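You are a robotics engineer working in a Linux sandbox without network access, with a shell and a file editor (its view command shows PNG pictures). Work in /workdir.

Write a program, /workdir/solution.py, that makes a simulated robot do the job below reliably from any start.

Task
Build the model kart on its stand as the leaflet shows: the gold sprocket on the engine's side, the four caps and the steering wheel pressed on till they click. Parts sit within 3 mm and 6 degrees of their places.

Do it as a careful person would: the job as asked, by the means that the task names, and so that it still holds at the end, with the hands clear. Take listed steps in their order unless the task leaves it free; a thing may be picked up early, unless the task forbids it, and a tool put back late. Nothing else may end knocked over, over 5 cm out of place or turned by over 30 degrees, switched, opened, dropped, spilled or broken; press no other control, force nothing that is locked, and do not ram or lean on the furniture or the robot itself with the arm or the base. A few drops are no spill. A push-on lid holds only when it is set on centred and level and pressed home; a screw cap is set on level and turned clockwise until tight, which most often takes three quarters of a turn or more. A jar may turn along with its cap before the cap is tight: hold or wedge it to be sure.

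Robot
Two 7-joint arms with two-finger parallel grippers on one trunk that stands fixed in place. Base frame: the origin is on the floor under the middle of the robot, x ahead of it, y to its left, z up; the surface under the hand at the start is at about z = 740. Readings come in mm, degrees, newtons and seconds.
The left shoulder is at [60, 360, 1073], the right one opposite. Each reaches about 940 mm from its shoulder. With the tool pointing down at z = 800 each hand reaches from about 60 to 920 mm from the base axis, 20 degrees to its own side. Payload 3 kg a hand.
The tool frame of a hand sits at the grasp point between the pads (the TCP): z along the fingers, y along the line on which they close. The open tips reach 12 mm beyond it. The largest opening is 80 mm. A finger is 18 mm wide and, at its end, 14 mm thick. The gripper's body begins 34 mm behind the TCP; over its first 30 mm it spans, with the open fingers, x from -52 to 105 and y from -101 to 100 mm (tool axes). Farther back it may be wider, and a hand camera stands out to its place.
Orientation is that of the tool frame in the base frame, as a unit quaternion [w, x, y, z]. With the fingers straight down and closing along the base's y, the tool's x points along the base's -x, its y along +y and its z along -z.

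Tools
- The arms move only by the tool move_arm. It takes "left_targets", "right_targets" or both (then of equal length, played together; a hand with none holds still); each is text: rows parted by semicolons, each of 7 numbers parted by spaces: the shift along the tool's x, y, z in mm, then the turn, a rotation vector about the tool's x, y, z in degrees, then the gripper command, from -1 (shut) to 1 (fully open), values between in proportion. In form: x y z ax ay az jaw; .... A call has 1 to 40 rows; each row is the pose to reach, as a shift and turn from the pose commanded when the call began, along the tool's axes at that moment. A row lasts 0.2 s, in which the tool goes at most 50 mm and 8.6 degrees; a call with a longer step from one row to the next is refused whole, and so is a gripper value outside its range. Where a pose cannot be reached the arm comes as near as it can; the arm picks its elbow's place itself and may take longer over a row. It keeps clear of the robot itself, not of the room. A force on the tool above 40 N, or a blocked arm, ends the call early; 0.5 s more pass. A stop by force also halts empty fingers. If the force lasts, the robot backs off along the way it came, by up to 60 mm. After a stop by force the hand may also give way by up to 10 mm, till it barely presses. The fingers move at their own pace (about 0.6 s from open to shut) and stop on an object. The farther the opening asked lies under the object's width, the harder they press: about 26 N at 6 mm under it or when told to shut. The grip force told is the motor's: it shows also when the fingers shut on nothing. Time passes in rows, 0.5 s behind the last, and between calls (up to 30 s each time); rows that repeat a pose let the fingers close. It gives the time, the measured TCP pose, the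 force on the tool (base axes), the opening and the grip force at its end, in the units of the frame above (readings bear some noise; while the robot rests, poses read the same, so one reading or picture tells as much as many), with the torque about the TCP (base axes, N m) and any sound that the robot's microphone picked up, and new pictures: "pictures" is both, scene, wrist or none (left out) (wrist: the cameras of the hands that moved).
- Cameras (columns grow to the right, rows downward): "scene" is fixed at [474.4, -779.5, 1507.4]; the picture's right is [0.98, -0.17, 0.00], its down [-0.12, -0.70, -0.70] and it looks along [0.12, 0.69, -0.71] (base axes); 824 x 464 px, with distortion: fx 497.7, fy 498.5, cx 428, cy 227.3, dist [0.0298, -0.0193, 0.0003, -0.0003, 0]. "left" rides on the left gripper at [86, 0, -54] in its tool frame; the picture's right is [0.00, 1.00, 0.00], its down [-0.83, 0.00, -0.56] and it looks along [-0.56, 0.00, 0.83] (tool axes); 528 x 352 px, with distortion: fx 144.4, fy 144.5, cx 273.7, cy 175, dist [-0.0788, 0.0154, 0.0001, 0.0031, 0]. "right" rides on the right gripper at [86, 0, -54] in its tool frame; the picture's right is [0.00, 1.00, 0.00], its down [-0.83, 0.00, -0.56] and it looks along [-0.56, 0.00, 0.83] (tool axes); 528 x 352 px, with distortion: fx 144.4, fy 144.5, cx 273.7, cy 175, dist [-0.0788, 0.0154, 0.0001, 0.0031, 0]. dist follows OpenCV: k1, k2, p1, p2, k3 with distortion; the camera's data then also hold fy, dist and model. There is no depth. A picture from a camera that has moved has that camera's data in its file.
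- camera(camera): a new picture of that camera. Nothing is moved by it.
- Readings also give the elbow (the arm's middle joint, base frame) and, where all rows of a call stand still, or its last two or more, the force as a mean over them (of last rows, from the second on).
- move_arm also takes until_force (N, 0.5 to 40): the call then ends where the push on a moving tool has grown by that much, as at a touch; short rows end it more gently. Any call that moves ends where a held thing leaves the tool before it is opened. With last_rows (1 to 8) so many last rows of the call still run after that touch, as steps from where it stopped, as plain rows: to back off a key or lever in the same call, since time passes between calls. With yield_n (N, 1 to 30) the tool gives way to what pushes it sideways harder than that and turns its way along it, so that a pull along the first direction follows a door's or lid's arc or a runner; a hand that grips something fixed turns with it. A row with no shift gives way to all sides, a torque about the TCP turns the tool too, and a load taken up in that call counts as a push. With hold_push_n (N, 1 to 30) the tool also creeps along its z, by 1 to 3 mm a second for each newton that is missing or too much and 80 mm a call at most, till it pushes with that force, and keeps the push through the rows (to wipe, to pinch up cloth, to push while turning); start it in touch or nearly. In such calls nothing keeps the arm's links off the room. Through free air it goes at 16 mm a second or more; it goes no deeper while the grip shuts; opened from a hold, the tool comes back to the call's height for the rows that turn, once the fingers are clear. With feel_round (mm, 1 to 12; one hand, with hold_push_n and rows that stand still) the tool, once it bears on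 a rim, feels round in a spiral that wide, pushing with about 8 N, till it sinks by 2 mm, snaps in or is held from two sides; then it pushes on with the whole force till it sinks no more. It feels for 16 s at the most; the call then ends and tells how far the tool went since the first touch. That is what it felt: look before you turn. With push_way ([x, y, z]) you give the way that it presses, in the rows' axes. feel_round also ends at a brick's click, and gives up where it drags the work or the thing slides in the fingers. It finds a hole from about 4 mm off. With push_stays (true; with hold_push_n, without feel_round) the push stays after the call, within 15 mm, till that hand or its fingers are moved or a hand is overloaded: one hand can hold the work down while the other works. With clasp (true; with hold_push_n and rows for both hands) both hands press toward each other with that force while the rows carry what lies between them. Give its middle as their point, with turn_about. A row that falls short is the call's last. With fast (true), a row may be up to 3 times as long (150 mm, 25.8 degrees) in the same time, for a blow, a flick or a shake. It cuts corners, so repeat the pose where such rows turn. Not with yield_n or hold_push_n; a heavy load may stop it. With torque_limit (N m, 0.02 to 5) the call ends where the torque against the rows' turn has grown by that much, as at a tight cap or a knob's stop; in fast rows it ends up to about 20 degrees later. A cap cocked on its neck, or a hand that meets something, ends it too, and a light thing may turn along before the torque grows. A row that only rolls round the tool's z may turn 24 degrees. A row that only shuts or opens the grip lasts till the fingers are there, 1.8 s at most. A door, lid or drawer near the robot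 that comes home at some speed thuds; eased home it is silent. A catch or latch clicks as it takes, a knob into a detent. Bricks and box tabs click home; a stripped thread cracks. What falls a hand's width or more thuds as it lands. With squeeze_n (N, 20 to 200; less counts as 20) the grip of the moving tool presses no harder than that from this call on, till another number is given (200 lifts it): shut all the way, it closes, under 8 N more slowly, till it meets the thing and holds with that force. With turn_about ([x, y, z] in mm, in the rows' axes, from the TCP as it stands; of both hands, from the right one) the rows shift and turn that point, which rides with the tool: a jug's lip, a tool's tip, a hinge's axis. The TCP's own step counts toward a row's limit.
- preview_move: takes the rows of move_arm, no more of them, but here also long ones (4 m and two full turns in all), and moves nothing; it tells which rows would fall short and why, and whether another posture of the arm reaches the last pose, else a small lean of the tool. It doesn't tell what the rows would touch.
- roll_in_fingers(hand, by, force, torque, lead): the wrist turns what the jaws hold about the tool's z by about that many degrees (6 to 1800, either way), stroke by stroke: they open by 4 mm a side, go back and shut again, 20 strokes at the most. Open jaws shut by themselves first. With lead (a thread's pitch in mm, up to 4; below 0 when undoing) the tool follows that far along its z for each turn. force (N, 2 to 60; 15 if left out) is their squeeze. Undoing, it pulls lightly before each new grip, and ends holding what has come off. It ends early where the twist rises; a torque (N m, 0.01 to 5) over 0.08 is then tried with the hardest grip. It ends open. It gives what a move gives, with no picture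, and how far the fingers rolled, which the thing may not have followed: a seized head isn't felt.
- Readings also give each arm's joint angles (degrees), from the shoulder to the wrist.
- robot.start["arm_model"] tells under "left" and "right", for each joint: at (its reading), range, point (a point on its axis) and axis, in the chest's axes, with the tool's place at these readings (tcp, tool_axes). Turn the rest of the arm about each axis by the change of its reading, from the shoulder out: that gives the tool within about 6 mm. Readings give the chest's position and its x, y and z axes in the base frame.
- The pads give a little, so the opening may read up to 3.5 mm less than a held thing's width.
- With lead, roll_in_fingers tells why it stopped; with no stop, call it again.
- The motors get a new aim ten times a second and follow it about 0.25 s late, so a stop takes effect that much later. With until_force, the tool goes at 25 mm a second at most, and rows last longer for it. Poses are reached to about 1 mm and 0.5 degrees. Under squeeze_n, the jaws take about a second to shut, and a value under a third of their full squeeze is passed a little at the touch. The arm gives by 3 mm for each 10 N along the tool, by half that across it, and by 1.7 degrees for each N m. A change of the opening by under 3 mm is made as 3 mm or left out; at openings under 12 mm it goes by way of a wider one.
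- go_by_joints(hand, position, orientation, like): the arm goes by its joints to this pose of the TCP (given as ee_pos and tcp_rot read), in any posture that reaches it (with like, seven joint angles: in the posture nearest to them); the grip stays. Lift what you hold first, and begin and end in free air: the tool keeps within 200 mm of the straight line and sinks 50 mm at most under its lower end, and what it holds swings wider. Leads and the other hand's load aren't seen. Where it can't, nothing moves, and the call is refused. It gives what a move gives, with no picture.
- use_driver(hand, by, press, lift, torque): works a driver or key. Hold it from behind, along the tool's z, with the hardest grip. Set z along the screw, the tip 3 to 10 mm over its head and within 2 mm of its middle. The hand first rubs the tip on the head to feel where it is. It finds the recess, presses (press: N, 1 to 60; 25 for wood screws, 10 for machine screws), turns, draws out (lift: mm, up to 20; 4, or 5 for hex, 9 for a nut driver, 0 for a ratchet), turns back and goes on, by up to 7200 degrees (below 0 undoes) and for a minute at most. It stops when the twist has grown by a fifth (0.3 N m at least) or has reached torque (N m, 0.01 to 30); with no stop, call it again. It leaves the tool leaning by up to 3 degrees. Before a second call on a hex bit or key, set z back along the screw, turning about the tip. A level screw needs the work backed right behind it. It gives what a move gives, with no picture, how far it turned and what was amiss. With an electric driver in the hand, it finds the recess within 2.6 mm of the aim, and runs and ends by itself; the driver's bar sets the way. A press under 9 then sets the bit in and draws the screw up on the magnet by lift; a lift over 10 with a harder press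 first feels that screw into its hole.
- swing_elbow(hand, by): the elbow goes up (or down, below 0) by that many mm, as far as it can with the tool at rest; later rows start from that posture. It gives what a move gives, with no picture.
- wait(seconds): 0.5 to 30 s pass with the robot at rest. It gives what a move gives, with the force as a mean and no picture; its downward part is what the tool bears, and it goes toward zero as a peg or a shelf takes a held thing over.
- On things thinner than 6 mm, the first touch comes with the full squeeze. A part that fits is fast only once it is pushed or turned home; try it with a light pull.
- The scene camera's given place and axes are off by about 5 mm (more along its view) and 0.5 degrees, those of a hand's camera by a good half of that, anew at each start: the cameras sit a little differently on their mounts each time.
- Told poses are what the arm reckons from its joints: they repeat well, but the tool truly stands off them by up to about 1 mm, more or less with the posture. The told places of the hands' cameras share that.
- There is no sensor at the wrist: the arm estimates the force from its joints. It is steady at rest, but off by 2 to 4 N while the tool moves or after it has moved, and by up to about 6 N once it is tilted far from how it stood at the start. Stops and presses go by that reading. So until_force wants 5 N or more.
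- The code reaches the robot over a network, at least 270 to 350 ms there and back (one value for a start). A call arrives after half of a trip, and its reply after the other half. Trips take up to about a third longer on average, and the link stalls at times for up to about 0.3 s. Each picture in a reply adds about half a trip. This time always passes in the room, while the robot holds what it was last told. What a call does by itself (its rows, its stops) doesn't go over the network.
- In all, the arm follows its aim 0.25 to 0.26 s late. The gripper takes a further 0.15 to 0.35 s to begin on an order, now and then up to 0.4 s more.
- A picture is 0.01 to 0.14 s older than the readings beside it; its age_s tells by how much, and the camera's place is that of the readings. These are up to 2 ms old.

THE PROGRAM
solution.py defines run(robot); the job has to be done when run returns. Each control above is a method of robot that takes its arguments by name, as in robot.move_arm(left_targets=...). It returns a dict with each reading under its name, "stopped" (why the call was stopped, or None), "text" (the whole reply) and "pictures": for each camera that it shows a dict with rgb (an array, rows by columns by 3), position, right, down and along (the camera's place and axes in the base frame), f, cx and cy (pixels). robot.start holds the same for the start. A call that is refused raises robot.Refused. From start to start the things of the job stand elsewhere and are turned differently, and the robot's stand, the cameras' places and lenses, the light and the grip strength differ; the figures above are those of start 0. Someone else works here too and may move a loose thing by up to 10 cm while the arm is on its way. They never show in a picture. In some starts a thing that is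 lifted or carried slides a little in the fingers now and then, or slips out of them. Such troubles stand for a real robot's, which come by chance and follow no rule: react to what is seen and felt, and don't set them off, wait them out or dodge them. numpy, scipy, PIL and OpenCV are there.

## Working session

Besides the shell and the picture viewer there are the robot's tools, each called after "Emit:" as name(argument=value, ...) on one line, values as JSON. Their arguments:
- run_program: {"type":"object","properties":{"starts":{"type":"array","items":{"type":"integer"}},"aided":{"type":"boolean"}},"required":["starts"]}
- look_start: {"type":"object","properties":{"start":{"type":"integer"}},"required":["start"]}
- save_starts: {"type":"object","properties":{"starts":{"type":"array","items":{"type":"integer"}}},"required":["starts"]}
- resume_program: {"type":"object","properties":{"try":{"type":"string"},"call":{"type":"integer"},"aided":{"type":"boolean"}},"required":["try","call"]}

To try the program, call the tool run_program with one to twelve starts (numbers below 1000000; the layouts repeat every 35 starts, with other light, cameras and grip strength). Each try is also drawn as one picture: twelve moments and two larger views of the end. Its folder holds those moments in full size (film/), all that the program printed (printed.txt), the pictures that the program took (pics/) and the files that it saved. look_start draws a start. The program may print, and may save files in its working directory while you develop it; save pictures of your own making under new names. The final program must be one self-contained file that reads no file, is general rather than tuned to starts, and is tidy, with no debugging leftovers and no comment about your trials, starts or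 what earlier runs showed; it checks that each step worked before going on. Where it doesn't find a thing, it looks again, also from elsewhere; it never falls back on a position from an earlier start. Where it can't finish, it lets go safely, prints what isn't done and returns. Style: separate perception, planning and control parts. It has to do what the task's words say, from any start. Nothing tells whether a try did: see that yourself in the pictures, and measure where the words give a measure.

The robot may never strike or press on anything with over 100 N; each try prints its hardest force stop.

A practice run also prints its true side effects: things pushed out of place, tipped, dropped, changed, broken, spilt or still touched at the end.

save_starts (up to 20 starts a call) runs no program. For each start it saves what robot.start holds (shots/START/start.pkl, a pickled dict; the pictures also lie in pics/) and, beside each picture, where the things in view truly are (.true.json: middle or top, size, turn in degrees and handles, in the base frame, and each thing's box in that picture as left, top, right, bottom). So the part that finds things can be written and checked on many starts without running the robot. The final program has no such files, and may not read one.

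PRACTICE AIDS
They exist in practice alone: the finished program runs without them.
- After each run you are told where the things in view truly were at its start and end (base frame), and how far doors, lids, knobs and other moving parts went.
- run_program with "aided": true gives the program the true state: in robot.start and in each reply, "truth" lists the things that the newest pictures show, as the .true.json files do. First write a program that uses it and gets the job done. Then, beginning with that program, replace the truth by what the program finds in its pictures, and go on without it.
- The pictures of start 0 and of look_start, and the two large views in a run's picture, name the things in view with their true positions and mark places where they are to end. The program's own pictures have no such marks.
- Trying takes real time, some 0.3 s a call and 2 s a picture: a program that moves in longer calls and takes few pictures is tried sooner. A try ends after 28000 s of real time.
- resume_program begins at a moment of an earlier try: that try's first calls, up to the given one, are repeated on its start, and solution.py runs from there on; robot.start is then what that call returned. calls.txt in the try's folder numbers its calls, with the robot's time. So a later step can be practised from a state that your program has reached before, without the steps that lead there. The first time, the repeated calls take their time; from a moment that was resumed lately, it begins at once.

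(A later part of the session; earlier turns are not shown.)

```bash
cd /workdir; cat src/62_terrain.py src/64_grips.py src/66_planner.py
```

```text
# ======================================================================================
# Planning: keeping clear of things
# The hand comes down and leaves straight up, so a map of heights tells all that matters.
# ======================================================================================

def tops(shape, pose, cells):
    """The height of a body's upper side over (x, y) cells; minus infinity beside it."""
    centre = carry(pose, shape.centre)
    eye = centre + 20000 * UP
    rays = unit(np.c_[cells, np.full(len(cells), centre[2])] - eye)
    return eye[2] + shape.cast(carry(inverse(pose), eye), rays @ pose[:3, :3])[0] * rays[:, 2]


def thinned(points, spacing):
    return points[np.unique(np.floor(points / spacing).astype(int), axis=0, return_index=True)[1]]


def probes_of(shape, spacing):
    """Points that stand for a shape in checks of clearance."""
    return thinned(np.vstack([shape.corners, shape.edges[:, :3], shape.skin]), spacing)


FINGER_PROBES = probes_of(FINGER, 4.0)
WRIST_PROBES = np.vstack([spread_directions(40) * 62 - [0, 0, z] for z in (170, 220)])
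PALM_PROBES = np.vstack([probes_of(PALM, 5.0)[probes_of(PALM, 5.0)[:, 2] > -50], probes_of(PALM, 12.0), WRIST_PROBES])


def finger_probes(openings, stride=1):
    """For each opening, points on both fingers in the tool's axes."""
    one = (FINGER_PROBES[::stride] + np.multiply.outer(openings, [0, 0.5, 0])[..., None, :]).astype(np.float32)
    return np.concatenate([one, one * np.float32([-1, -1, 1])], axis=-2)


def hand_probes(opening):
    return np.vstack([finger_probes(np.array(opening)), PALM_PROBES])


class Terrain:
    """The heights of the ground and of bodies round a point, swollen by a row of margins."""

    def __init__(self, ground, bodies, middle, half, step=1.0, margins=(0, 1, 2, 3, 4, 6, 9)):
        self.corner, self.step, self.margins = np.array(middle[:2]) - half, step, np.array(margins)
        axes = [np.arange(low, low + 2 * reach, step) for low, reach in zip(self.corner, half)]
        self.grid = np.stack(np.meshgrid(*axes, indexing="ij"), axis=-1)
        self._raise(ground.height(self.grid).astype(np.float32), bodies)

    def cells(self, points):
        size = self.layers.shape[1:]
        rows, columns = (np.clip((points[..., k] - self.corner[k]) / self.step + 0.5, 0, size[k] - 1).astype(np.int32)
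                         for k in (0, 1))
        return rows * size[1] + columns

    def lift(self, points):
        """How far points have to rise to keep the widest margin."""
        return (self.layers[-1].ravel()[self.cells(points)] - points[..., 2]).max()

    def margin(self, poses, probes):
        """For each pose the widest margin that its probes keep; -1 where they touch something."""
        widest = np.full(len(poses), -1.0)
        for first in range(0, len(poses), 300):
            rows = np.arange(first, min(first + 300, len(poses)))
            points = carry(poses[rows], probes if probes.ndim == 2 else probes[rows])
            cells, levels = self.cells(points), points[..., 2]
            for margin, layer in zip(self.margins, self.layers):
                clear = (layer.ravel()[cells] < levels).all(1)
                rows, cells, levels = rows[clear], cells[clear], levels[clear]
                widest[rows] = margin
        return widest

    def _raise(self, heights, bodies):
        for shape, pose in bodies:
            corners = (carry(pose, shape.corners)[:, :2] - self.corner) / self.step
            window = tuple(slice(max(0, int(low)), max(0, int(high) + 2)) for low, high in zip(corners.min(0), corners.max(0)))
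            if heights[window].size:
                own = tops(shape.solid, pose, self.grid[window].reshape(-1, 2)).reshape(heights[window].shape)
                heights[window] = np.maximum(heights[window], own)
        discs = [cv2.getStructuringElement(cv2.MORPH_ELLIPSE, (2 * round(margin / self.step) + 1,) * 2) for margin in self.margins]
        self.plain = heights
        self.layers = np.array([cv2.dilate(heights, disc) + 0.6 + 0.3 * margin for disc, margin in zip(discs, self.margins)],
                               np.float32)

    def with_body(self, shape, pose):
        terrain = copy.copy(self)
        terrain._raise(self.plain.copy(), [(shape, pose)])
        return terrain

    def height(self, points):
        return self.plain.ravel()[self.cells(points)]

    def clearance(self, points):
        return np.maximum(points[..., 2] - self.height(points), -3)


# ======================================================================================
# Planning: grips
# ======================================================================================

PAD_MIDDLE, WIDEST_GRIP, NARROWEST_OPENING, FULL_OPENING = 3.4, 74.0, 13.0, 80.0
HANDING_SPARE = 20.0
JAW_FRAMES = {"x": turn(y=90), "y": turn(x=90), "z": np.eye(4)}


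class Grips:
    """The ways to take a kind of part: tool poses in its frame, with their widths and costs.

    A square grip has both pads flat on the part; the others only serve to move or turn it.
    """

    def __init__(self, kind):
        self.kind = kind
        found = []
        for axis, spots in kind.holds.items():
            found.append(self._across(JAW_FRAMES[axis], spots, True))
            if kind.long_way is not None and not kind.long_way["xyz".index(axis)]:
                found += [self._across(JAW_FRAMES[axis] @ turn(*angle * kind.long_way), None, False)
                          for angle in (-26, -18, -10, 10, 18, 26)]
        found += [([tool], [width], [2.0], [False]) for tool, width in kind.makeshifts]
        tools, self.widths, self.costs, self.square = (np.concatenate(column * 2) for column in zip(*found))
        tools[len(tools) // 2:] = tools[len(tools) // 2:] @ turn(z=180)
        self.tools = tools

    def _across(self, laid, spots, square):
        """Grips that close along the z axis when the part is laid so."""
        shape = self.kind.shape
        corners = carry(laid, shape.corners)[:, :2]
        low, high = np.floor(corners.min(0)) - 22, corners.max(0) + 22
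        cells = np.stack(np.meshgrid(*map(np.arange, low, high), indexing="ij"), axis=-1)
        faces = [tops(shape, flip @ laid, cells.reshape(-1, 2) * [1, flip[1, 1]]).reshape(cells.shape[:2]).clip(-999)
                 for flip in (np.eye(4), turn(x=180).round())]
        if spots is None:
            steps = np.maximum(2.5, np.ptp(corners, axis=0) / 22) if square else np.ptp(corners, axis=0) / 11
            steps[np.argmin(steps)] = steps.min() if square else 1.5
            ticks = [np.arange(-count, count + 1) * step for step, count in zip(steps, (np.ptp(corners, axis=0) / 2 + 4) // steps)]
            middles = np.array(list(itertools.product(*ticks))) + carry(laid, shape.centre * (np.abs(shape.centre) > 0.5))[:2]
        else:
            middles = carry(laid, spots)[:, :2]
        ticks = np.arange(-10, 11, 2.0)
        pad = np.array(list(itertools.product(ticks, ticks)))
        ring = np.abs(pad).max(1)
        natural = laid[:3, :3] @ turn(y=self.kind.lean)[:3, 2]
        first = np.degrees(np.arctan2(natural[1], natural[0])) if square else 0
        found = []
        for angle in first + np.arange(0, 360, 7.5 if square else 22.5):
            spun = turn(z=angle)
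            rows, columns = np.rint(middles[:, None] + pad @ spun[:2, :2].T - low).astype(int).transpose(2, 0, 1)
            under = np.array([face[rows, columns] for face in faces])
            inner, reached, outer = (under[..., ring <= size].max(2) for size in (6, 8, 10))
            touch = (under > reached[..., None] - 0.7) & (ring <= 8)
            contacts = touch @ pad / touch.sum(2, keepdims=True)
            widths, area = reached.sum(0), 4.0 * (touch.all(0).sum(1) if square else touch.sum(2).min(0))
            good = ((widths > 4) & (widths < WIDEST_GRIP) & (area >= 20) & ((reached - inner).max(0) < 0.7)
                    & ((outer - reached).max(0) < 1.2) & (np.linalg.norm(contacts[0] - contacts[1], axis=1) < 0.45 * widths))
            tools = np.tile(spun @ frame(axes=[[0, 0, -1], [-1, 0, 0], [0, 1, 0]]) @ shift(z=-PAD_MIDDLE), (good.sum(), 1, 1))
            tools[:, :3, 3] += np.c_[middles, (reached[0] - reached[1]) / 2][good]
            lever = np.linalg.norm(middles - carry(laid, shape.centre)[:2], axis=1)
            costs = 1.5 * np.maximum(0, 1 - area / 160) + 0.012 * lever + (0 if square else 1.5)
            costs += 1.5 * (self.kind.lean != 0 and (angle - first) % 90 > 1)
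            found.append((inverse(laid) @ tools, widths[good], costs[good], np.full(good.sum(), square)))
        return [np.concatenate(column) for column in zip(*found)]


@functools.cache
def grips_of(kind):
    return Grips(kind)


class Hold:
    """The one grip that a hand has on a part."""

    def __init__(self, kind, in_hand, width):
        self.kind, self.tools, self.widths = kind, inverse(in_hand)[None], np.array([width])
        self.costs, self.square = np.zeros(1), np.ones(1, bool)


def hands_fit(grips, first, second):
    """Whether two open hands keep clear of each other at these grips."""
    one, other = (carry(grips.tools[grip], hand_probes(grips.widths[grip] + HANDING_SPARE)[::2]) for grip in (first, second))
    return cKDTree(one).query(other, distance_upper_bound=20)[0].min() > 18


def twins_of(kind, pose, leeway=()):
    """The poses that are as good as this one, and what each costs; leeway lists turns by which it may lean."""
    twins = kind.nearest_twin(pose, np.eye(4)) @ kind.symmetries[::max(1, len(kind.symmetries) // 24)]
    leaning = [turn(*sign * np.array(lean)) for lean in leeway for sign in (-1, 1)]
    leaning = [shift(z=kind.shape.low[2] - carry(lean, kind.shape.corners)[:, 2].min()) @ lean for lean in leaning]
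    poses = np.concatenate([twins, *(twins @ lean for lean in leaning)])
    return poses, 1.5 * (np.arange(len(poses)) >= len(twins))


def from_above(grips, twins):
    """For each pose of a part and each grip: whether the hand would come from above."""
    ups = twins[:, 2, :3]
    return (ups @ grips.tools[:, :3, 2].T < -0.55) & (np.abs(ups @ grips.tools[:, :3, 1].T) < 0.52)


def crowding(margins):
    return np.where(margins > 0, 4 / np.clip(margins, 0.5, 6) ** 1.5, np.inf)


class Stations:
    """Tool poses at which some of the grips can take or leave a part that lies at a given pose."""

    def __init__(self, grips, allowed, pose, bare, leeway, spares, arms):
        """bare: the terrain without the part. spares: by how much the jaws may open wider than the part."""
        self.terrain = terrain = bare.with_body(grips.kind.shape, pose)
        self.count = len(grips.tools)
        twins, twin_costs = twins_of(grips.kind, pose, leeway)
        twin, grip = np.nonzero(from_above(grips, twins) & allowed)
        tools = twins[twin] @ grips.tools[grip]
        rows = np.flatnonzero(np.any([arm.may_reach(tools) for arm in arms], axis=0))
        rows = rows[terrain.margin(tools[rows], PALM_PROBES[::12]) >= 0]
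        best, openings = np.full(len(tools), -1.0), np.zeros(len(tools))
        closing = np.zeros(len(tools))
        closing[rows] = bare.margin(tools[rows], finger_probes(grips.widths[grip[rows]] + 3, 3))
        for extra in spares:
            rows = rows[(best[rows] < 4) & (best[rows] < closing[rows]) & (closing[rows] > 0)]
            tried = np.clip(grips.widths[grip[rows]] + extra, NARROWEST_OPENING, FULL_OPENING)
            margins = np.minimum(terrain.margin(tools[rows], finger_probes(tried, 3)), closing[rows])
            better = margins > best[rows]
            best[rows[better]], openings[rows[better]] = margins[better], tried[better]
        rows = best > 0
        self.grips, self.tools, self.openings, self.poses = grip[rows], tools[rows], openings[rows], twins[twin[rows]]
        leans = np.degrees(np.arccos(-self.tools[:, 2, 2].clip(-1, 1)))
        self.leaning = 0.8 * (leans / 40) ** 2 + 3 * self.tools[:, 2, 1] ** 2 + twin_costs[twin[rows]]
        self.rough = self.by_grip(np.arange(rows.sum()), self.leaning + crowding(best[rows]))
        self.exact = np.full(rows.sum(), np.nan)

    def by_grip(self, rows, costs):
        """The least of the costs for each grip."""
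        least = np.full(self.count, np.inf)
        np.minimum.at(least, self.grips[rows], costs)
        return least

    def checked(self, numbers):
        """The rows of these grips that pass a closer check of clearance, and their costs."""
        rows = np.flatnonzero(np.isin(self.grips, numbers))
        new = rows[np.isnan(self.exact[rows])]
        margins = np.minimum(self.terrain.margin(self.tools[new], finger_probes(self.openings[new])),
                             self.terrain.margin(self.tools[new], PALM_PROBES) - 1)
        self.exact[new] = self.leaning[new] + crowding(margins)
        rows = rows[np.isfinite(self.exact[rows])]
        return rows, self.exact[rows]


# ======================================================================================
# Planning: carrying a part from where it lies to where it belongs
# ======================================================================================

WRIST_RADIUS, EASY_COST = 66.0, 4.5
ROOMY, SNUG = (14, 8, 22, 5, 30), (7, 4, 11, 16)
MEETING_POINT, HAND_OVER_COST = np.array([500.0, 0, 980]), 4.0


class Stop:
    """One end of a carry: the hand, its pose and opening, and the part's pose."""

    def __init__(self, hand, tool, opening, pose):
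        self.hand, self.tool, self.opening, self.pose = hand, tool, opening, pose

    @classmethod
    def among(cls, hand, stations, rows, costs):
        """The cheapest of some stations."""
        row = rows[np.argmin(costs)]
        return cls(hand, stations.tools[row], stations.openings[row], stations.poses[row])


class Carry:
    """Taking a part at one stop and leaving it at another.

    final: that is its place on the kart. onward: the carry of the other hand, which takes it over there.
    """

    def __init__(self, pick, put, width, cost=0.0, final=False, onward=None):
        self.pick, self.put, self.width = pick, put, width
        self.cost, self.final, self.onward = cost, final, onward


def cheapest(carries):
    return min((one for one in carries if one is not None), key=lambda one: one.cost, default=None)


class Planner:
    """Plans for the world as it is, with one loose part taken to be free to move."""

    def __init__(self, world, kinematics, part=None, shunned=()):
        """shunned: tool poses that have not worked."""
        self.world, self.kinematics, self.part, self.shunned = world, kinematics, part, shunned
        self.bodies = world.bodies(without=part)
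        self.room = Terrain(world.ground, self.bodies, world.ground.pose[:2, 3], (500, 760), 4.0, (12,))

    def stations(self, grips, allowed, pose, leeway=(), spares=ROOMY):
        shape = grips.kind.shape
        half = round(130 + 0.5 * shape.radius)
        bare = Terrain(self.world.ground, self.bodies, carry(pose, shape.centre), (half, half))
        return Stations(grips, allowed, pose, bare, leeway, spares, self.kinematics.values())

    def effort(self, hand, tools):
        """How awkward tool poses are for an arm; infinite where it can't get there."""
        arm, costs = self.kinematics[hand], np.full(len(tools), np.inf)
        rows = np.flatnonzero(arm.may_reach(tools))
        if len(rows):
            joints, awkward = arm.solve(tools[rows])
            wrists = arm.wrists(joints)
            clear = wrists[:, 2] - WRIST_RADIUS > self.room.layers[0].ravel()[self.room.cells(wrists)]
            across = np.maximum(0, -SIDE[hand] * tools[rows, 1, 3] - 100) / 250
            costs[rows] = np.where(clear, 1.5 * awkward + across, np.inf)
        return costs

    def _costs(self, hand, stations, numbers):
        """The usable rows of these grips with their costs for an arm, which also has to lift its hand there."""
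        rows, costs = stations.checked(numbers)
        costs = costs + self.effort(hand, stations.tools[rows])
        rows, costs = rows[np.isfinite(costs)], costs[np.isfinite(costs)]
        for tool in self.shunned if len(rows) else ():
            apart = inverse(tool) @ stations.tools[rows]
            costs += 2 * np.exp(-(apart[:, :3, 3] ** 2).sum(1) / 8 ** 2 - (rotvec(apart) ** 2).sum(1) / 25 ** 2)
        return rows, costs + 0.3 * self.effort(hand, shift(z=60) @ stations.tools[rows])

    def transfer(self, grips, source, target, final):
        """The best carry between two sets of stations, or None."""
        rough = grips.costs + source.rough + target.rough
        order, best = np.argsort(rough)[:min(np.isfinite(rough).sum(), 3000)], None
        size = 200 // min(24, len(grips.kind.symmetries)) + 10
        for first in range(0, len(order), size):
            numbers = order[first:first + size]
            if best is not None and best.cost < rough[numbers[0]] + 0.6:
                break
            for hand in HANDS:
                ends = [(stations, *self._costs(hand, stations, numbers)) for stations in (source, target)]
                total = grips.costs + sum(stations.by_grip(rows, costs) for stations, rows, costs in ends)
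                grip = np.argmin(total)
                if np.isfinite(total[grip]):
                    stops = [Stop.among(hand, stations, rows, np.where(stations.grips[rows] == grip, costs, np.inf))
                             for stations, rows, costs in ends]
                    best = cheapest([best, Carry(*stops, grips.widths[grip], total[grip], final)])
        return best

    def direct(self, pose, goal):
        """The best carry of the part from a pose right to its place."""
        kind, grips = self.part.kind, grips_of(self.part.kind)
        allowed = grips.square & from_above(grips, twins_of(kind, pose)[0]).any(0)
        target = self.stations(grips, allowed, goal, [] if kind.long_way is None else [6 * kind.long_way], SNUG)
        return self.transfer(grips, self.stations(grips, np.isfinite(target.rough), pose), target, True)

    def release(self, hand, hold, pose, leeway=()):
        """The stop at which a hand can leave what it holds at a pose, or None."""
        stations = self.stations(hold, True, pose, leeway, SNUG)
        rows, costs = self._costs(hand, stations, [0])
        return Stop.among(hand, stations, rows, costs) if np.isfinite(costs).any() else None

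    def free_poses(self, kind, rest, count):
        """Poses for a part in a given rest on free spots of the mat, roomy ones near the chassis first."""
        ground, room = self.world.ground, self.room
        free = ndimage.distance_transform_edt(room.layers[0] < ground.mat + 5.5) * room.step
        cells = ground_cells(ground, ground.pose[:2, 3], BOARD_HALF[::-1], 15)
        yaws = turns_about(np.outer(np.arange(0, 360, 30), UP)) @ shift(*-carry(rest, kind.shape.centre)[:2]) @ rest
        poses = np.tile(yaws, (len(cells), 1, 1, 1))
        poses[..., :3, 3] += cells[:, None]
        poses = poses.reshape(-1, 4, 4)
        points = carry(poses, thinned(looks_of(kind).hull, 10))
        space = free.ravel()[room.cells(points)].min(1)
        scores = np.minimum(space, 40) - 0.05 * np.linalg.norm(poses[:, :3, 3] - ground.pose[:3, 3] + [80, 0, 0], axis=1)
        usable = (space > 0) & (ground.beyond_edge(points).max(1) < -12)
        return distinct(kind, poses[usable], scores[usable], count, 60, 50)

    def set_down(self, grips, source, rest, then=None, leeway=()):
        """The best carry to a free spot, or None. then: plans the carry that has to follow from there."""
        found = []
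        for number, pose in enumerate(self.free_poses(grips.kind, rest, 12)):
            target = self.stations(grips, np.isfinite(source.rough), pose, leeway)
            if len(found) == 3 or (number > 2 and len(target.grips) == 0):
                break
            first = self.transfer(grips, source, target, False)
            second = then(pose) if first is not None and then is not None else None
            if first is not None and (then is None or second is not None):
                first.cost += 0 if second is None else second.cost
                found.append(first)
        return cheapest(found)

    def next_carry(self, goal):
        """The next carry that brings the part nearer to its place, or None."""
        kind, pose = self.part.kind, self.part.pose
        best = self.direct(pose, goal)
        if best is not None and best.cost < EASY_COST:
            return best
        grips = grips_of(kind)
        source = self.stations(grips, True, pose)
        detour = self.set_upright(grips, source, goal)
        if kind.long_way is not None and not self.part.upright and (detour is None or detour.cost > 2 * EASY_COST):
            detour = cheapest([detour, self.hand_over(grips, source)])
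        if best is not None and (detour is None or best.cost < detour.cost + 1):
            return best
        return detour or self.turn_over(grips, source)

    def set_upright(self, grips, source, goal):
        """As set_down, onto the part's foot; if need be it is left leaning, to rock onto it."""
        looks, then = looks_of(grips.kind), functools.partial(self.direct, goal=goal)
        best = self.set_down(grips, source, looks.rests[0], then)
        if best is None or best.cost > EASY_COST + 2:
            angle = min(25, 0.5 * looks.steadiness(looks.rests[0]))
            best = cheapest([best, self.set_down(grips, source, looks.rests[0], then, angle * np.eye(3)[:2])])
        return best

    def ways_down(self, hand, hold):
        """Stops at which a hand can leave what it holds on the mat: on its foot first, at last just as it is held."""
        shape, rests = hold.kind.shape, looks_of(hold.kind).rests
        as_held = [turn(y=lean) @ DOWN @ inverse(hold.tools[0]) for lean in (0, -30, 30)]
        for rest in [*rests, *(shift(z=-carry(pose, shape.corners)[:, 2].min()) @ pose for pose in as_held)]:
            if from_above(hold, twins_of(hold.kind, rest)[0]).any():
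                stops = filter(None, (self.release(hand, hold, pose) for pose in self.free_poses(hold.kind, rest, 16)))
                yield from sorted(itertools.islice(stops, 6), key=lambda stop: self.effort(hand, stop.tool[None])[0])[:2]

    def hand_over(self, grips, source):
        """The best carry of a long part to where the other hand can take it so as to stand it on its foot, or None."""
        kind, found = grips.kind, []
        uprights = self.free_poses(kind, looks_of(kind).rests[0], 3)
        takes = grips.costs + np.min([self.stations(grips, grips.square, pose).rough for pose in uprights], axis=0)
        spots, leans = (grips.tools[:, :3, 3] - kind.shape.centre) @ kind.long_way, -grips.tools[:, :3, 2] @ kind.long_way
        for end, hand in itertools.product((1, -1), HANDS):
            firsts, seconds = (np.argsort(np.where((side * spots > 20) & (side * leans > 0.4), costs, np.inf))[:30]
                               for side, costs in ((end, grips.costs + source.rough), (-end, takes)))
            rows, costs = self._costs(hand, source, firsts)
            gives = grips.costs + source.by_grip(rows, costs)
            pairs = sorted(itertools.product(firsts, seconds), key=lambda pair: gives[pair[0]] + takes[pair[1]])
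            pairs = (pair for pair in pairs[:150] if np.isfinite(gives[pair[0]] + takes[pair[1]]) and hands_fit(grips, *pair))
            for first, second in itertools.islice(pairs, 4):
                put, taken, cost = self.meeting(grips, hand, first, second, end * kind.long_way)
                pick = Stop.among(hand, source, rows, np.where(source.grips[rows] == first, costs, np.inf))
                found += [Carry(pick, put, grips.widths[first], HAND_OVER_COST + gives[first] + takes[second] + cost,
                                onward=Carry(taken, None, grips.widths[second]))] * int(np.isfinite(cost))
        return cheapest(found)

    def meeting(self, grips, hand, first, second, toward):
        """The stops in the air for two grips, the first by the given hand at the given end of the part; their cost."""
        other, = set(HANDS) - {hand}
        laid = turn(x=-90 * SIDE[hand]) @ levelled(toward) @ shift(*-grips.kind.shape.centre)
        poses = np.array([shift(*MEETING_POINT) @ turn(y=roll) @ laid for roll in range(0, 360, 15)])
        givers, takers = poses @ grips.tools[first], poses @ grips.tools[second]
        costs = self.effort(hand, givers) + self.effort(other, takers) + self.effort(other, takers @ shift(z=-60))
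        costs += givers[:, 2, 2] + takers[:, 2, 2] + 2
        best = np.argmin(costs)
        return (Stop(hand, givers[best], grips.widths[first] + HANDING_SPARE, poses[best]),
                Stop(other, takers[best], grips.widths[second] + HANDING_SPARE, poses[best]), 0.5 * costs[best])

    def turn_over(self, grips, source):
        """As set_down, for a part that can't be stood on its foot from where it is.

        It goes to a spot from where it can, lying as it does; or else onto another of its sides.
        """
        kind, looks = grips.kind, looks_of(grips.kind)
        alike = np.array([(rest @ kind.symmetries)[:, 2, :3].dot(self.part.pose[2, :3]).max() for rest in looks.rests])
        best = self.set_down(grips, source, looks.rests[np.argmax(alike)],
                             lambda pose: self.set_down(grips, self.stations(grips, True, pose), looks.rests[0]))
        for rest in sorted(looks.rests[alike < 0.9], key=lambda rest: tilt_of(kind.nearest_twin(rest, np.eye(4)))):
            if best is None and looks.steadiness(rest) > 10:
                best = self.set_down(grips, source, rest)
        return best


def route(kinematics, room, start, joints, goal, probes):
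    """Waypoints that lead up, across and down to the goal, and keep the probes clear of things in the room."""
    last = kinematics.solve([goal])[0][0]
    middle = kinematics.forward((last + joints)[None] / 2)[0][0]
    middle[:3, 3] = (start[:3, 3] + goal[:3, 3]) / 2
    across = np.array([start, middle, goal] if abs(last[6] - joints[6]) > 90 else [start, goal])
    routes = []
    for back in (0, 50, 100):
        way = np.array([across[0], *(shift(-back) @ across), across[-1]] if back else across)
        while room is not None and (lift := room.lift(carry(np.array(in_steps([way[0], *way], 12, 5)), probes))) > 0:
            way[:, 2, 3] = np.maximum(way[:, 2, 3], way[:, 2, 3].min() + lift + 3)
        routes.append((way[:, 2, 3].min() + 0.5 * back, [*way, goal]))
    return min(routes, key=lambda way: way[0])[1]
```

```bash
cd /workdir; cat src/40_fit.py; sed -n 1,400p src/45_search.py
```

```text
# ======================================================================================
# Perception: fitting a shape to the edges in pictures
# ======================================================================================

def first_hit(bodies, eye, rays):
    """Depth and paint of what rays meet first among (shape, pose) bodies."""
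    depth, paint = np.full(len(rays), np.inf), np.full(len(rays), -1)
    for shape, pose in bodies:
        new_depth, new_paint = shape.cast(carry(inverse(pose), eye), rays @ pose[:3, :3])
        paint = np.where(new_depth < depth, new_paint, paint)
        depth = np.minimum(depth, new_depth)
    return depth, paint


class Outline:
    """The points at which a body should show an edge in a view; they can be carried along a little."""

    def __init__(self, view, shape, pose, others=(), most=200):
        self.view = view
        rows, points, outward = shape.contours(carry(inverse(pose), view.eye))
        keep = np.flatnonzero(view.camera.holds(view.project(carry(pose, points))))
        stride = len(keep) // most + 1
        keep = keep[::stride]
        edges, points, outward = shape.edges[rows[keep]], points[keep], outward[keep]
        away = np.linalg.norm(carry(pose, points) - view.eye, axis=1)
        beside = carry(pose, points + outward * (0.7 * away / view.camera.focal[0])[:, None])
        depth, behind = first_hit([(shape, pose), *others], view.eye, unit(beside - view.eye))
        inside = shape.colours[edges[:, 13].astype(int)]
        seen = (depth > away - 1.5) & (behind != inside)
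        self.own_points, self.own_outward, self.inside = points[seen], outward[seen], inside[seen]
        points, along = carry(pose, self.own_points), edges[seen, 3:6] @ pose[:3, :3].T
        pixels = view.project(points)
        along = (view.project(points + 0.1 * along) - pixels) / 0.1
        across = (view.project(points + 0.1 * self.own_outward @ pose[:3, :3].T) - pixels) / 0.1
        normals = unit(np.c_[-along[:, 1], along[:, 0]])
        self.normals = normals * np.sign(dot(normals, across))[:, None]
        self.scale = np.maximum(dot(self.normals, across), 1e-3)
        self.length = np.linalg.norm(along, axis=1) * edges[seen, 14] * stride

    def edges(self, points, reach):
        """For each point: how far outward the picture's edge lies (pixels), and how clear it is."""
        steps = np.arange(-reach - 2, reach + 2.01, 0.5)
        strips = sample(self.view.image, self.view.project(points)[:, None] + steps[:, None] * self.normals[:, None])
        slope = np.linalg.norm(strips[:, 4:-2] - strips[:, 2:-4], axis=2)
        before, here, after = slope[:, :-2], slope[:, 1:-1], slope[:, 2:]
        places = steps[4:-4] + 0.25 * (before - after) / np.minimum(before - 2 * here + after, -1e-6)
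        clear = np.where((here >= before) & (here > after), np.clip(here / (here + 12) * 2 - 0.4, 0, 1), 0)
        votes = VOTES[self.inside[:, None], tones_of(strips)]
        drop = np.where(self.inside[:, None] == STEEL, 0.7, np.clip(votes[:, 1:-7] - votes[:, 7:-1], -1, 1))
        clear = clear * np.maximum(0.4 + 0.6 * drop, 0.1)
        best = np.argmax(clear * np.exp(-0.5 * (np.clip(places, -99, 99) / (0.6 * reach)) ** 2), axis=1)
        rows = np.arange(len(best))
        return np.where(clear[rows, best] > 0, places[rows, best], 0), clear[rows, best]

    def measure(self, pose, pivot, reach):
        """Normal equations for a shift of the body and a turn about the pivot; agreeing and whole length."""
        if len(self.own_points) == 0:
            return np.zeros((6, 6)), np.zeros(6), np.zeros(2)
        points, outward = carry(pose, self.own_points), self.own_outward @ pose[:3, :3].T
        offsets, clear = self.edges(points, reach)
        tolerance = max(0.5, 0.4 * reach)
        weights = clear / (1 + (offsets / tolerance) ** 2) ** 2 * np.minimum(self.length, 8) / 8
        weights *= (self.scale / (0.6 * tolerance)) ** 2
        slopes = np.c_[outward, np.radians(np.cross(points - pivot, outward))]
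        agreeing = self.length @ (clear * np.exp(-0.5 * (offsets / 0.7) ** 2))
        return (slopes.T @ (slopes * weights[:, None]), slopes.T @ (weights * offsets / self.scale),
                np.array([agreeing, self.length.sum()]))


class Prior:
    """What is known of a pose beforehand: its spread in mm and degrees along and about given axes."""

    def __init__(self, pose, spread, axes=np.eye(3)):
        self.pose = pose
        both = np.kron(np.eye(2), axes)
        self.firmness = both @ np.diag(1 / np.array(spread, float) ** 2) @ both.T

    def pull(self, pose, point):
        miss = np.r_[carry(self.pose, point) - carry(pose, point), rotvec(self.pose @ inverse(pose))]
        return self.firmness @ miss


class Fit:
    """The pose at which a shape's outline lies on the edges in some views, and how well it does."""

    def __init__(self, shape, prior, views, others=(), reaches=(3, 2, 1.5), point=None, start=None, most=200):
        point = shape.centre if point is None else point
        pose = prior.pose if start is None else start
        for reach in reaches:
            outlines = [Outline(view, shape, pose, [*view.fingers, *others], most) for view in views]
            for _ in range(3):
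                pivot = carry(pose, point)
                firmness, pull, lengths = map(sum, zip(*(outline.measure(pose, pivot, reach) for outline in outlines)))
                step = np.linalg.solve(firmness + prior.firmness, pull + prior.pull(pose, point))
                pose = nudged(pose, 1.2 * step, pivot)
        self.pose, self.firmness = pose, firmness
        self.length, self.agreement = lengths[1], lengths[0] / (lengths[1] + 10)


def calibrate(views, chassis_pose=None):
    """Corrects a camera's mount by the fingers in its views and, once that is known, by the chassis."""
    camera = views[0].camera
    still = copy.copy(views[0])
    still.image = np.mean([view.image for view in views], axis=0)
    if chassis_pose is None:
        camera.offset[:3] = rough_offset(still)
    firmness = np.diag(1 / np.array([4, 4, 4, 0.35, 0.35, 0.35, 5, 5, 5, 5, 5, 5]) ** 2)
    for reach in (2.5, 2.5, 2, 2, 1.5, 1.5, 1.5):
        matrix, vector = firmness.copy(), -firmness @ np.r_[camera.offset, np.zeros(6)]
        terms = [(still, *finger) for finger in still.fingers]
        terms += [(view, CHASSIS.shape, chassis_pose) for view in views
                  if chassis_pose is not None and np.linalg.norm(view.eye - chassis_pose[:3, 3]) < 330]
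        for view, shape, pose in terms:
            view.remount()
            outline = Outline(view, shape, pose, () if shape is FINGER else view.fingers, 300)
            own_matrix, own_vector, _ = outline.measure(pose, view.eye, reach)
            link = np.c_[-np.kron(np.eye(2), view.pose[:3, :3]), np.eye(6)]
            link[:3, 9:] = np.radians(np.cross(np.eye(3), view.eye - pose[:3, 3])).T
            link[:, 6:] *= shape is not FINGER
            weight = 2.0 if shape is FINGER else 0.15
            matrix += weight * link.T @ own_matrix @ link
            vector += weight * link.T @ own_vector
        step = 1.2 * np.linalg.solve(matrix, vector)
        camera.offset = camera.offset + step[:6]
        if chassis_pose is not None:
            chassis_pose = nudged(chassis_pose, step[6:], chassis_pose[:3, 3])
    for view in views:
        view.remount()


def rough_offset(view):
    """The shift of a camera off its told place that puts the fingers' outlines on the strongest edges."""
    outlines = [(Outline(view, shape, pose), pose) for shape, pose in view.fingers]
    local = np.vstack([carry(inverse(view.told) @ pose, outline.own_points) for outline, pose in outlines])
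    normals = np.vstack([outline.normals for outline, _ in outlines])
    shifts = np.array(list(itertools.product(np.arange(-15, 15.1, 1.5), repeat=3)))
    pixels = view.camera.project(local - shifts[:, None])
    steps = np.linalg.norm(sample(view.image, pixels + 1.2 * normals) - sample(view.image, pixels - 1.2 * normals), axis=2)
    return shifts[np.argmax(np.minimum(steps, 60).mean(1))]


# ======================================================================================
# Perception: finding parts by their paints
# ======================================================================================

def spread_directions(count):
    heights = 1 - (2 * np.arange(count) + 1) / count
    angles = np.arange(count) * np.pi * (3 - np.sqrt(5))
    return np.c_[np.sqrt(1 - heights ** 2) * np.cos(angles), np.sqrt(1 - heights ** 2) * np.sin(angles), heights]


def evenly(weights, count):
    """Rows picked in proportion to their weights, in an order in which each beginning is a fair share."""
    ticks = (np.arange(count) * 0.618034 + 0.3) % 1 * weights.sum()
    return np.minimum(np.searchsorted(np.cumsum(weights), ticks), len(weights) - 1)


def levelled(up):
    """The least turn that brings a direction upright."""
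    axis = np.cross(up, UP)
    axis = unit(axis) if np.linalg.norm(axis) > 1e-6 else np.array([1.0, 0, 0])
    return turn(*(axis * np.degrees(np.arccos(np.clip(up[2], -1, 1)))))


def visible_skin(shape, eye, count):
    """Some of the skin points that an eye sees."""
    facing = np.maximum(dot(shape.skin_normal, unit(eye - shape.skin)), 0) ** 1.5 * shape.skin_area
    rows = evenly(facing, count)
    depth = shape.cast(eye, unit(shape.skin[rows] - eye))[0]
    return rows[np.abs(depth - np.linalg.norm(shape.skin[rows] - eye, axis=1)) < 1.5]


def shading(shape, pose, views):
    """From -1 to 1: how well the faces that look upward are the lighter ones of their paint."""
    lights, ups = [np.zeros(1)], [np.zeros(1)]
    for view in views:
        rows = visible_skin(shape, carry(inverse(pose), view.eye), 160)
        pixels = view.project(carry(pose, shape.skin[rows]))
        rgb, paints = sample(view.image, pixels[None])[0], shape.skin_colour[rows]
        usable = view.camera.holds(pixels) & (VOTES[paints, tones_of(rgb)] > 0)
        for paint in np.unique(paints[usable]):
            chosen = usable & (paints == paint)
            light, up = features_of(rgb[chosen])[:, 0], shape.skin_normal[rows[chosen]] @ pose[2, :3]
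            lights.append(light - light.mean())
            ups.append(up - up.mean())
    lights, ups = np.concatenate(lights), np.concatenate(ups)
    return lights @ ups / (np.linalg.norm(lights) * np.linalg.norm(ups) + 0.002 * len(ups))


def paintwork(shape, pose, views, others):
    """From -1 to 1: how well the views show a body's paints where nothing hides it."""
    votes = []
    for view in views:
        rows = visible_skin(shape, carry(inverse(pose), view.eye), 200)
        points = carry(pose, shape.skin[rows])
        pixels, depth = view.project(points), first_hit([*view.fingers, *others], view.eye, unit(points - view.eye))[0]
        shown = view.camera.holds(pixels) & (depth > np.linalg.norm(points - view.eye, axis=1) - 1)
        votes += list(VOTES[shape.skin_colour[rows], tones_of(sample(view.image, pixels[None])[0])][shown])
    return sum(votes) / (len(votes) + 5)


def likeliest(kind, priors, views, others=(), **options):
    """The best sighting among fits that start from several priors; the first is the one expected."""
    sightings = []
    for prior in priors:
        fit = Fit(kind.shape, prior, views, others, most=400, **options)
        sightings.append(Sighting(kind, fit.pose, fit.agreement + 0.7 * paintwork(kind.shape, fit.pose, views, others)))
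    note("      scores", np.round([one.score for one in sightings], 2))  #dev
    return max(sightings, key=lambda one: one.score + 0.07 * (one is sightings[0]))


DIRECTIONS = spread_directions(150).astype(np.float32)
IS_INSIDE = np.arange(72) % 3 != 2


class Looks:
    """How a shape looks from all sides: spots on it with their paints, and spots just beside it."""

    def __init__(self, shape):
        self.shape = shape
        sides = [self._spots(direction) for direction in DIRECTIONS]
        self.spots = np.array([np.c_[spots, np.ones(len(spots))].T for spots, _ in sides], np.float32)
        self.paints = np.array([paints for _, paints in sides])
        self.rests = self._rests()
        self.anchors = [self._anchor(rest[2, :3]) for rest in self.rests]
        self.hull = np.vstack([shape.corners[::len(shape.corners) // 80 + 1], shape.skin[evenly(shape.skin_area, 80)]])

    def _spots(self, direction):
        shape = self.shape
        eye = shape.centre + direction * max(200, 2 * shape.radius)
        spots, paints = np.zeros((len(IS_INSIDE), 3)), np.zeros(len(IS_INSIDE), int)
        rows = visible_skin(shape, eye, 240)
        rarity = np.bincount(shape.skin_colour[rows])[shape.skin_colour[rows]] ** -0.4
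        rows = rows[evenly(rarity * np.where(shape.skin_colour[rows] == STEEL, 0.6, 1), IS_INSIDE.sum())]
        spots[IS_INSIDE], paints[IS_INSIDE] = shape.skin[rows], shape.skin_colour[rows]
        rows, points, outward = shape.contours(eye)
        picks = evenly(shape.edges[rows, 14], 160)
        beside = points[picks] + outward[picks] * (2.8 + 0.008 * shape.radius)
        free = np.isinf(shape.cast(eye, unit(beside - eye))[0])
        free &= np.isinf(shape.cast(eye, unit((beside + points[picks]) / 2 - eye))[0])
        chosen = evenly(free + 1e-9, (~IS_INSIDE).sum())
        spots[~IS_INSIDE] = beside[chosen]
        paints[~IS_INSIDE] = shape.colours[shape.edges[rows[picks[chosen]], 13].astype(int)]
        return spots, paints

    def _rests(self):
        """The poses in which the shape can lie on the plane z = 0, the upright one first."""
        shape = self.shape
        middle = np.average(shape.skin, axis=0, weights=shape.skin_area)
        faces = ConvexHull(shape.corners).equations
        heights = -(faces[:, :3] @ middle + faces[:, 3])
        feet = middle + heights[:, None] * faces[:, :3]
        steady = np.array([(faces[:, :3] @ foot + faces[:, 3]).max() < 0.03 for foot in feet])
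        ups = [UP]
        for face in np.argsort(heights):
            if steady[face] and (np.array(ups) @ -faces[face, :3]).max() < np.cos(np.radians(24)):
                ups.append(-faces[face, :3])
        return np.array([shift(z=-(shape.corners @ up).min()) @ levelled(up) for up in ups])

    def _anchor(self, up):
        """A point in the midst of a patch of one paint, as seen from above, and that paint."""
        shape = self.shape
        eye = shape.centre + 400 * up
        rows = visible_skin(shape, eye, 60)
        ring = spread_directions(40)[10:30] * [1, 1, 0] @ levelled(up)[:3, :3]
        around = shape.skin[rows, None] + np.vstack([2.5 * ring, 5 * ring])
        paints = shape.cast(eye, unit(around.reshape(-1, 3) - eye))[1].reshape(len(rows), -1)
        own = shape.skin_colour[rows]
        worth = (paints == own[:, None]).mean(1) * np.where(own == STEEL, 0.6, np.where(own > WHITE, 1.2, 1))
        best = np.argmax(worth - 0.001 * np.linalg.norm(shape.skin[rows] - shape.centre, axis=1))
        return shape.skin[rows[best]], own[best]

    def steadiness(self, rest):
        """By how many degrees the shape can be tipped from a rest before it falls over."""
        corners = carry(rest, self.shape.corners)
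        base = corners[corners[:, 2] < corners[:, 2].min() + 0.7, :2]
        middle = carry(rest, np.average(self.shape.skin, axis=0, weights=self.shape.skin_area))
        ways = unit(DIRECTIONS[:, :2])
        return np.degrees(np.arctan2(((base - middle[:2]) @ ways.T).max(0).min(), middle[2]))


@functools.cache
def looks_of(kind):
    return Looks(kind.shape)


class Gallery:
    """Views in which parts are looked for; what is already accounted for gets blanked."""

    def __init__(self, views, known=(), see_through=False):
        """see_through: what lies in front of known bodies, in other paints than theirs, still shows."""
        self.views, self.see_through = views, see_through
        self.tones = np.array([view.flat_tones() for view in views])
        self.flats = np.array([view.flat for view in views], np.float32)
        self.eyes = np.array([view.eye for view in views])
        self.unblanked = self.tones[:, ::4, ::4] != UNSEEN
        self.known = []
        for shape, pose in known:
            self.claim(shape, pose)

    def claim(self, shape, pose):
        self.known.append((shape, pose))
        for view, tones in zip(self.views, self.tones):
            view.blank(tones, shape, pose, 0.5, self.see_through)

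    @staticmethod
    def _pixels(spots):
        depth = np.maximum(spots[..., 2, :], 1e-3)
        return (np.clip(spots[..., 1, :] / depth + 0.5, 0, FLAT_SIZE[1] - 1).astype(np.int32),
                np.clip(spots[..., 0, :] / depth + 0.5, 0, FLAT_SIZE[0] - 1).astype(np.int32))

    def nearest(self, points, count):
        """For each point, the numbers of the nearest views that show it."""
        rows, columns = self._pixels(self.flats @ np.c_[points, np.ones(len(points))].T.astype(np.float32))
        shown = self.unblanked[np.arange(len(self.views))[:, None], rows // 4, columns // 4]
        return np.argsort(cdist(points, self.eyes) + 1000 * ~shown.T, axis=1)[:, :count]

    def votes_at(self, points, numbers, paint):
        """The mean vote for a paint at each point, over the given views."""
        spots = self.flats[numbers] @ np.c_[points, np.ones(len(points))].astype(np.float32)[:, None, :, None]
        tones = self.tones[(numbers[..., None], *self._pixels(spots))][..., 0]
        return VOTES[paint, tones].sum(1) / ((tones != UNSEEN).sum(1) + 0.5)

    def likeness(self, looks, poses, numbers, count=len(IS_INSIDE)):
        """From -1 to 1: how much each pose looks like what its views show."""
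        signs = np.where(IS_INSIDE, 1.0, -1.1)[:count].astype(np.float32)
        out = np.empty(len(poses))
        for first in range(0, len(poses), 2000):
            some, views = poses[first:first + 2000].astype(np.float32), numbers[first:first + 2000]
            eyes = (self.eyes[views] - carry(some, looks.shape.centre)[:, None]).astype(np.float32)
            sides = np.argmax(eyes @ some[:, :3, :3] @ DIRECTIONS.T, axis=2)
            spots = self.flats[views] @ some[:, None] @ looks.spots[sides, :, :count]
            tones = self.tones[(views[..., None], *self._pixels(spots))]
            weights = 1 / np.linalg.norm(eyes, axis=2)
            votes = VOTES[looks.paints[sides, :count], tones]
            votes = np.where(signs < 0, np.maximum(votes + 0.8, 0) * (tones != UNSEEN), votes)
            seen = (tones != UNSEEN) @ (signs > 0).astype(np.float32) / (signs > 0).sum()
            out[first:first + 2000] = ((votes @ signs * weights).sum(1) / (signs > 0).sum()
                                       / ((0.75 * seen + 0.25) * weights).sum(1))
        return out


def distinct(kind, poses, scores, count, apart, turned):
    """The best poses, leaving out those that lie near a better one."""
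    centres, kept = carry(poses, kind.shape.centre), []
    free = np.argsort(-scores)[:40 * count]
    twins = kind.symmetries[::max(1, len(kind.symmetries) // 24), :3, :3]
    while len(free) and len(kept) < count:
        kept.append(free[0])
        traces = np.einsum("nij,mij->nm", poses[free, :3, :3], poses[free[0], :3, :3] @ twins).max(1)
        near = np.linalg.norm(centres[free] - centres[free[0]], axis=1) < apart
        free = free[~(near & (traces > 1 + 2 * np.cos(np.radians(turned))))]
    return poses[kept]


class Sighting:
    """Where a part was found, and how sure that is."""

    def __init__(self, kind, pose, score):
        self.kind, self.pose, self.score = kind, pose, score
        self.seen_from = None

    @property
    def body(self):
        return self.kind.shape, self.pose

    @property
    def centre(self):
        return carry(self.pose, self.kind.shape.centre)

    @property
    def upright(self):
        return tilt_of(self.kind.nearest_twin(self.pose, np.eye(4))) < 12

    def is_at(self, goal):
        """Whether the part shows well enough, and sits at the goal."""
        distance, angle = self.kind.gap(self.pose, goal)
        return self.score > 0.35 and distance < 3.2 and angle < 7


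class Search:
    """Looks for one kind of part on the ground, within some distance of a point."""

    def __init__(self, gallery, ground, kind, upright=False):
        self.gallery, self.ground, self.kind, self.looks = gallery, ground, kind, looks_of(kind)
        self.rests = 1 if upright else len(self.looks.rests)
        self.random = np.random.default_rng(0)

    def best(self, cells, hints=()):
        """The best sighting over ground cells; hints are poses to be tried in any case."""
        poses = np.array([*self._seeds(cells), *hints])
        if len(poses) == 0:
            return None
        poses, scores = self._refined(poses)
        upright = (poses[:, None] @ self.kind.symmetries[:2])[..., 2, 2].max(1) > 0.9
        rivals = [*hints[:1], *distinct(self.kind, poses[upright], scores[upright], 2, 5, 20),
                  *distinct(self.kind, poses[~upright], scores[~upright], 3, 5, 20)]
        return max(map(self.settled, rivals), key=lambda sighting: sighting.score)

    def _seeds(self, cells):
        gallery, looks, shape = self.gallery, self.looks, self.kind.shape
        numbers = gallery.nearest(cells + 15 * UP, 3)
        yaws = turns_about(np.outer(np.linspace(0, 360, max(12, round(0.45 * shape.radius)), endpoint=False), UP))
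        poses, views, ups = [], [], np.zeros((0, 3))
        for number, (rest, (anchor, paint)) in enumerate(zip(looks.rests[:self.rests], looks.anchors)):
            if len(ups) and (ups @ (rest @ self.kind.symmetries)[:, 2, :3].T).max() > 0.98:
                continue
            ups = np.vstack([ups, rest[2, :3]])
            rest = shift(z=self.kind.raised * (number == 0)) @ rest
            spot = carry(rest, anchor)
            votes = gallery.votes_at(cells + spot[2] * UP, numbers, paint)
            around = ndimage.uniform_filter(votes.clip(0).reshape(len(np.unique(cells[:, 1])), -1), 25)
            rows = np.argsort(around.ravel() - votes)[:1500]
            rows = rows[votes[rows] > -0.2]
            placed = np.tile(yaws @ shift(-spot[0], -spot[1]) @ rest, (len(rows), 1, 1, 1)).astype(np.float32)
            placed[..., :3, 3] += cells[rows, None]
            poses.append(placed.reshape(-1, 4, 4))
            views.append(np.repeat(numbers[rows], len(yaws), axis=0))
        poses, views = np.concatenate(poses), np.concatenate(views)
        rows = np.argsort(-gallery.likeness(looks, poses, views[:, :2], 18))[:3000]
        poses = poses[rows].astype(float)
        scores = gallery.likeness(looks, poses, views[rows]) + 0.1 * (poses[:, 2, 2] > 0.9)
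        return distinct(self.kind, poses, scores, 40, 8, 30)

    def _oddness(self, poses):
        """How much poses speak against themselves by sinking into the ground, floating or leaning."""
        gaps = self.ground.clearance(carry(poses, self.looks.hull)).min(1)
        leans = np.degrees(np.arccos(np.clip(poses[:, 2, :3] @ self.looks.rests[:, 2, :3].T, -1, 1)))
        leans = np.minimum(leans, 30) / 30 + 1.5 * (np.arange(leans.shape[1]) > 0)
        return 0.03 * np.maximum(-gaps - 1, 0) + 0.01 * np.clip(gaps - 1 - self.kind.raised, 0, 12) + 0.05 * leans.min(1)

    def _refined(self, poses):
        gallery, looks, shape = self.gallery, self.looks, self.kind.shape
        swing = min(14, 400 / shape.radius)
        for size, count in ((1, 40), (0.8, 40), (0.7, 30), (0.5, 20), (0.4, 20), (0.3, 14), (0.2, 14), (0.15, 14)):
            centres = carry(poses, shape.centre)
            steps = self.random.normal(size=(len(poses), 20, 6)) * size * (self.random.random((len(poses), 20, 6)) < 0.5)
            steps[:, 0] = 0
            turns = np.einsum("nij,nkj->nki", poses[:, :3, :3], steps[..., 3:] * self._swings())
            tried = turns_about(turns.reshape(-1, 3), np.repeat(centres, 20, axis=0), 3.5 * steps[..., :3].reshape(-1, 3))
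            tried = tried @ np.repeat(poses, 20, axis=0)
            scores = gallery.likeness(looks, tried, np.repeat(gallery.nearest(centres, 5), 20, axis=0))
            scores = (scores - self._oddness(tried)).reshape(-1, 20)
            order = np.argsort(-scores.max(1) - 0.1 * (poses[:, 2, 2] > 0.9))[:count]
            poses, scores = tried.reshape(-1, 20, 4, 4)[order, scores.argmax(1)[order]], scores.max(1)[order]
        return poses, scores

    def _swings(self):
        """How far to try turning about each of the shape's axes: less where its ends would swing wide."""
        half = (self.kind.shape.high - self.kind.shape.low) / 2
        return np.minimum(16, 330 / np.sqrt((half ** 2).sum() - half ** 2))

    def settled(self, pose):
        """Fits the edges, with the part resting flat on the ground if that does about as well as leaning."""
        gallery, shape = self.gallery, self.kind.shape
        numbers = gallery.nearest(carry(pose, shape.centre)[None], 5)
        views = [gallery.views[number] for number in numbers[0]]
        others = nearby(gallery.known, carry(pose, shape.centre), shape.radius + 80)
        fits = [Fit(shape, Prior(pose, (3, 3, 3, 8, 8, 8)), views, others)]
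        resting = self._resting(fits[0].pose)
        if resting is not None:
            fits.append(Fit(shape, Prior(resting, (3, 3, 0.4, 0.1, 0.1, 8)), views, others, (2, 1.5)))
        fit = fits[-1] if fits[-1].agreement > 0.9 * fits[0].agreement else fits[0]
        likeness = gallery.likeness(self.looks, fit.pose[None], numbers)[0]
        score = 0.7 * likeness + fit.agreement + 0.4 * shading(shape, fit.pose, views) - self._oddness(fit.pose[None])[0]
        return Sighting(self.kind, fit.pose, score)

    def _resting(self, pose):
        """The pose laid flat on its nearest side, if it lies nearly so and wholly on one level."""
        ups = self.looks.rests[:, 2, :3] @ pose[:3, :3].T
        up, centre = ups[np.argmax(ups[:, 2] + 0.01 * (np.arange(len(ups)) == 0))], carry(pose, self.kind.shape.centre)
        pose = shift(*centre) @ levelled(up) @ shift(*-centre) @ pose
        corners = carry(pose, self.kind.shape.corners)
        gap = (corners[:, 2] - self.ground.height(corners)).min()
        if up[2] < np.cos(np.radians(12)):
            return None
        return shift(z=-gap) @ pose if abs(gap) < 3 else pose


def nearby(bodies, point, distance):
    return [(shape, pose) for shape, pose in bodies
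            if np.linalg.norm(carry(pose, shape.centre) - point) < distance + shape.radius]


def ground_cells(ground, middle, half, step=4.0):
    """Points on the ground within a rectangle."""
    axes = [np.arange(centre - reach, centre + reach, step) for centre, reach in zip(middle, half)]
    cells = np.stack(np.meshgrid(*axes, 0.0), axis=-1).reshape(-1, 3)
    cells[:, 2] = ground.height(cells)
    return cells
```

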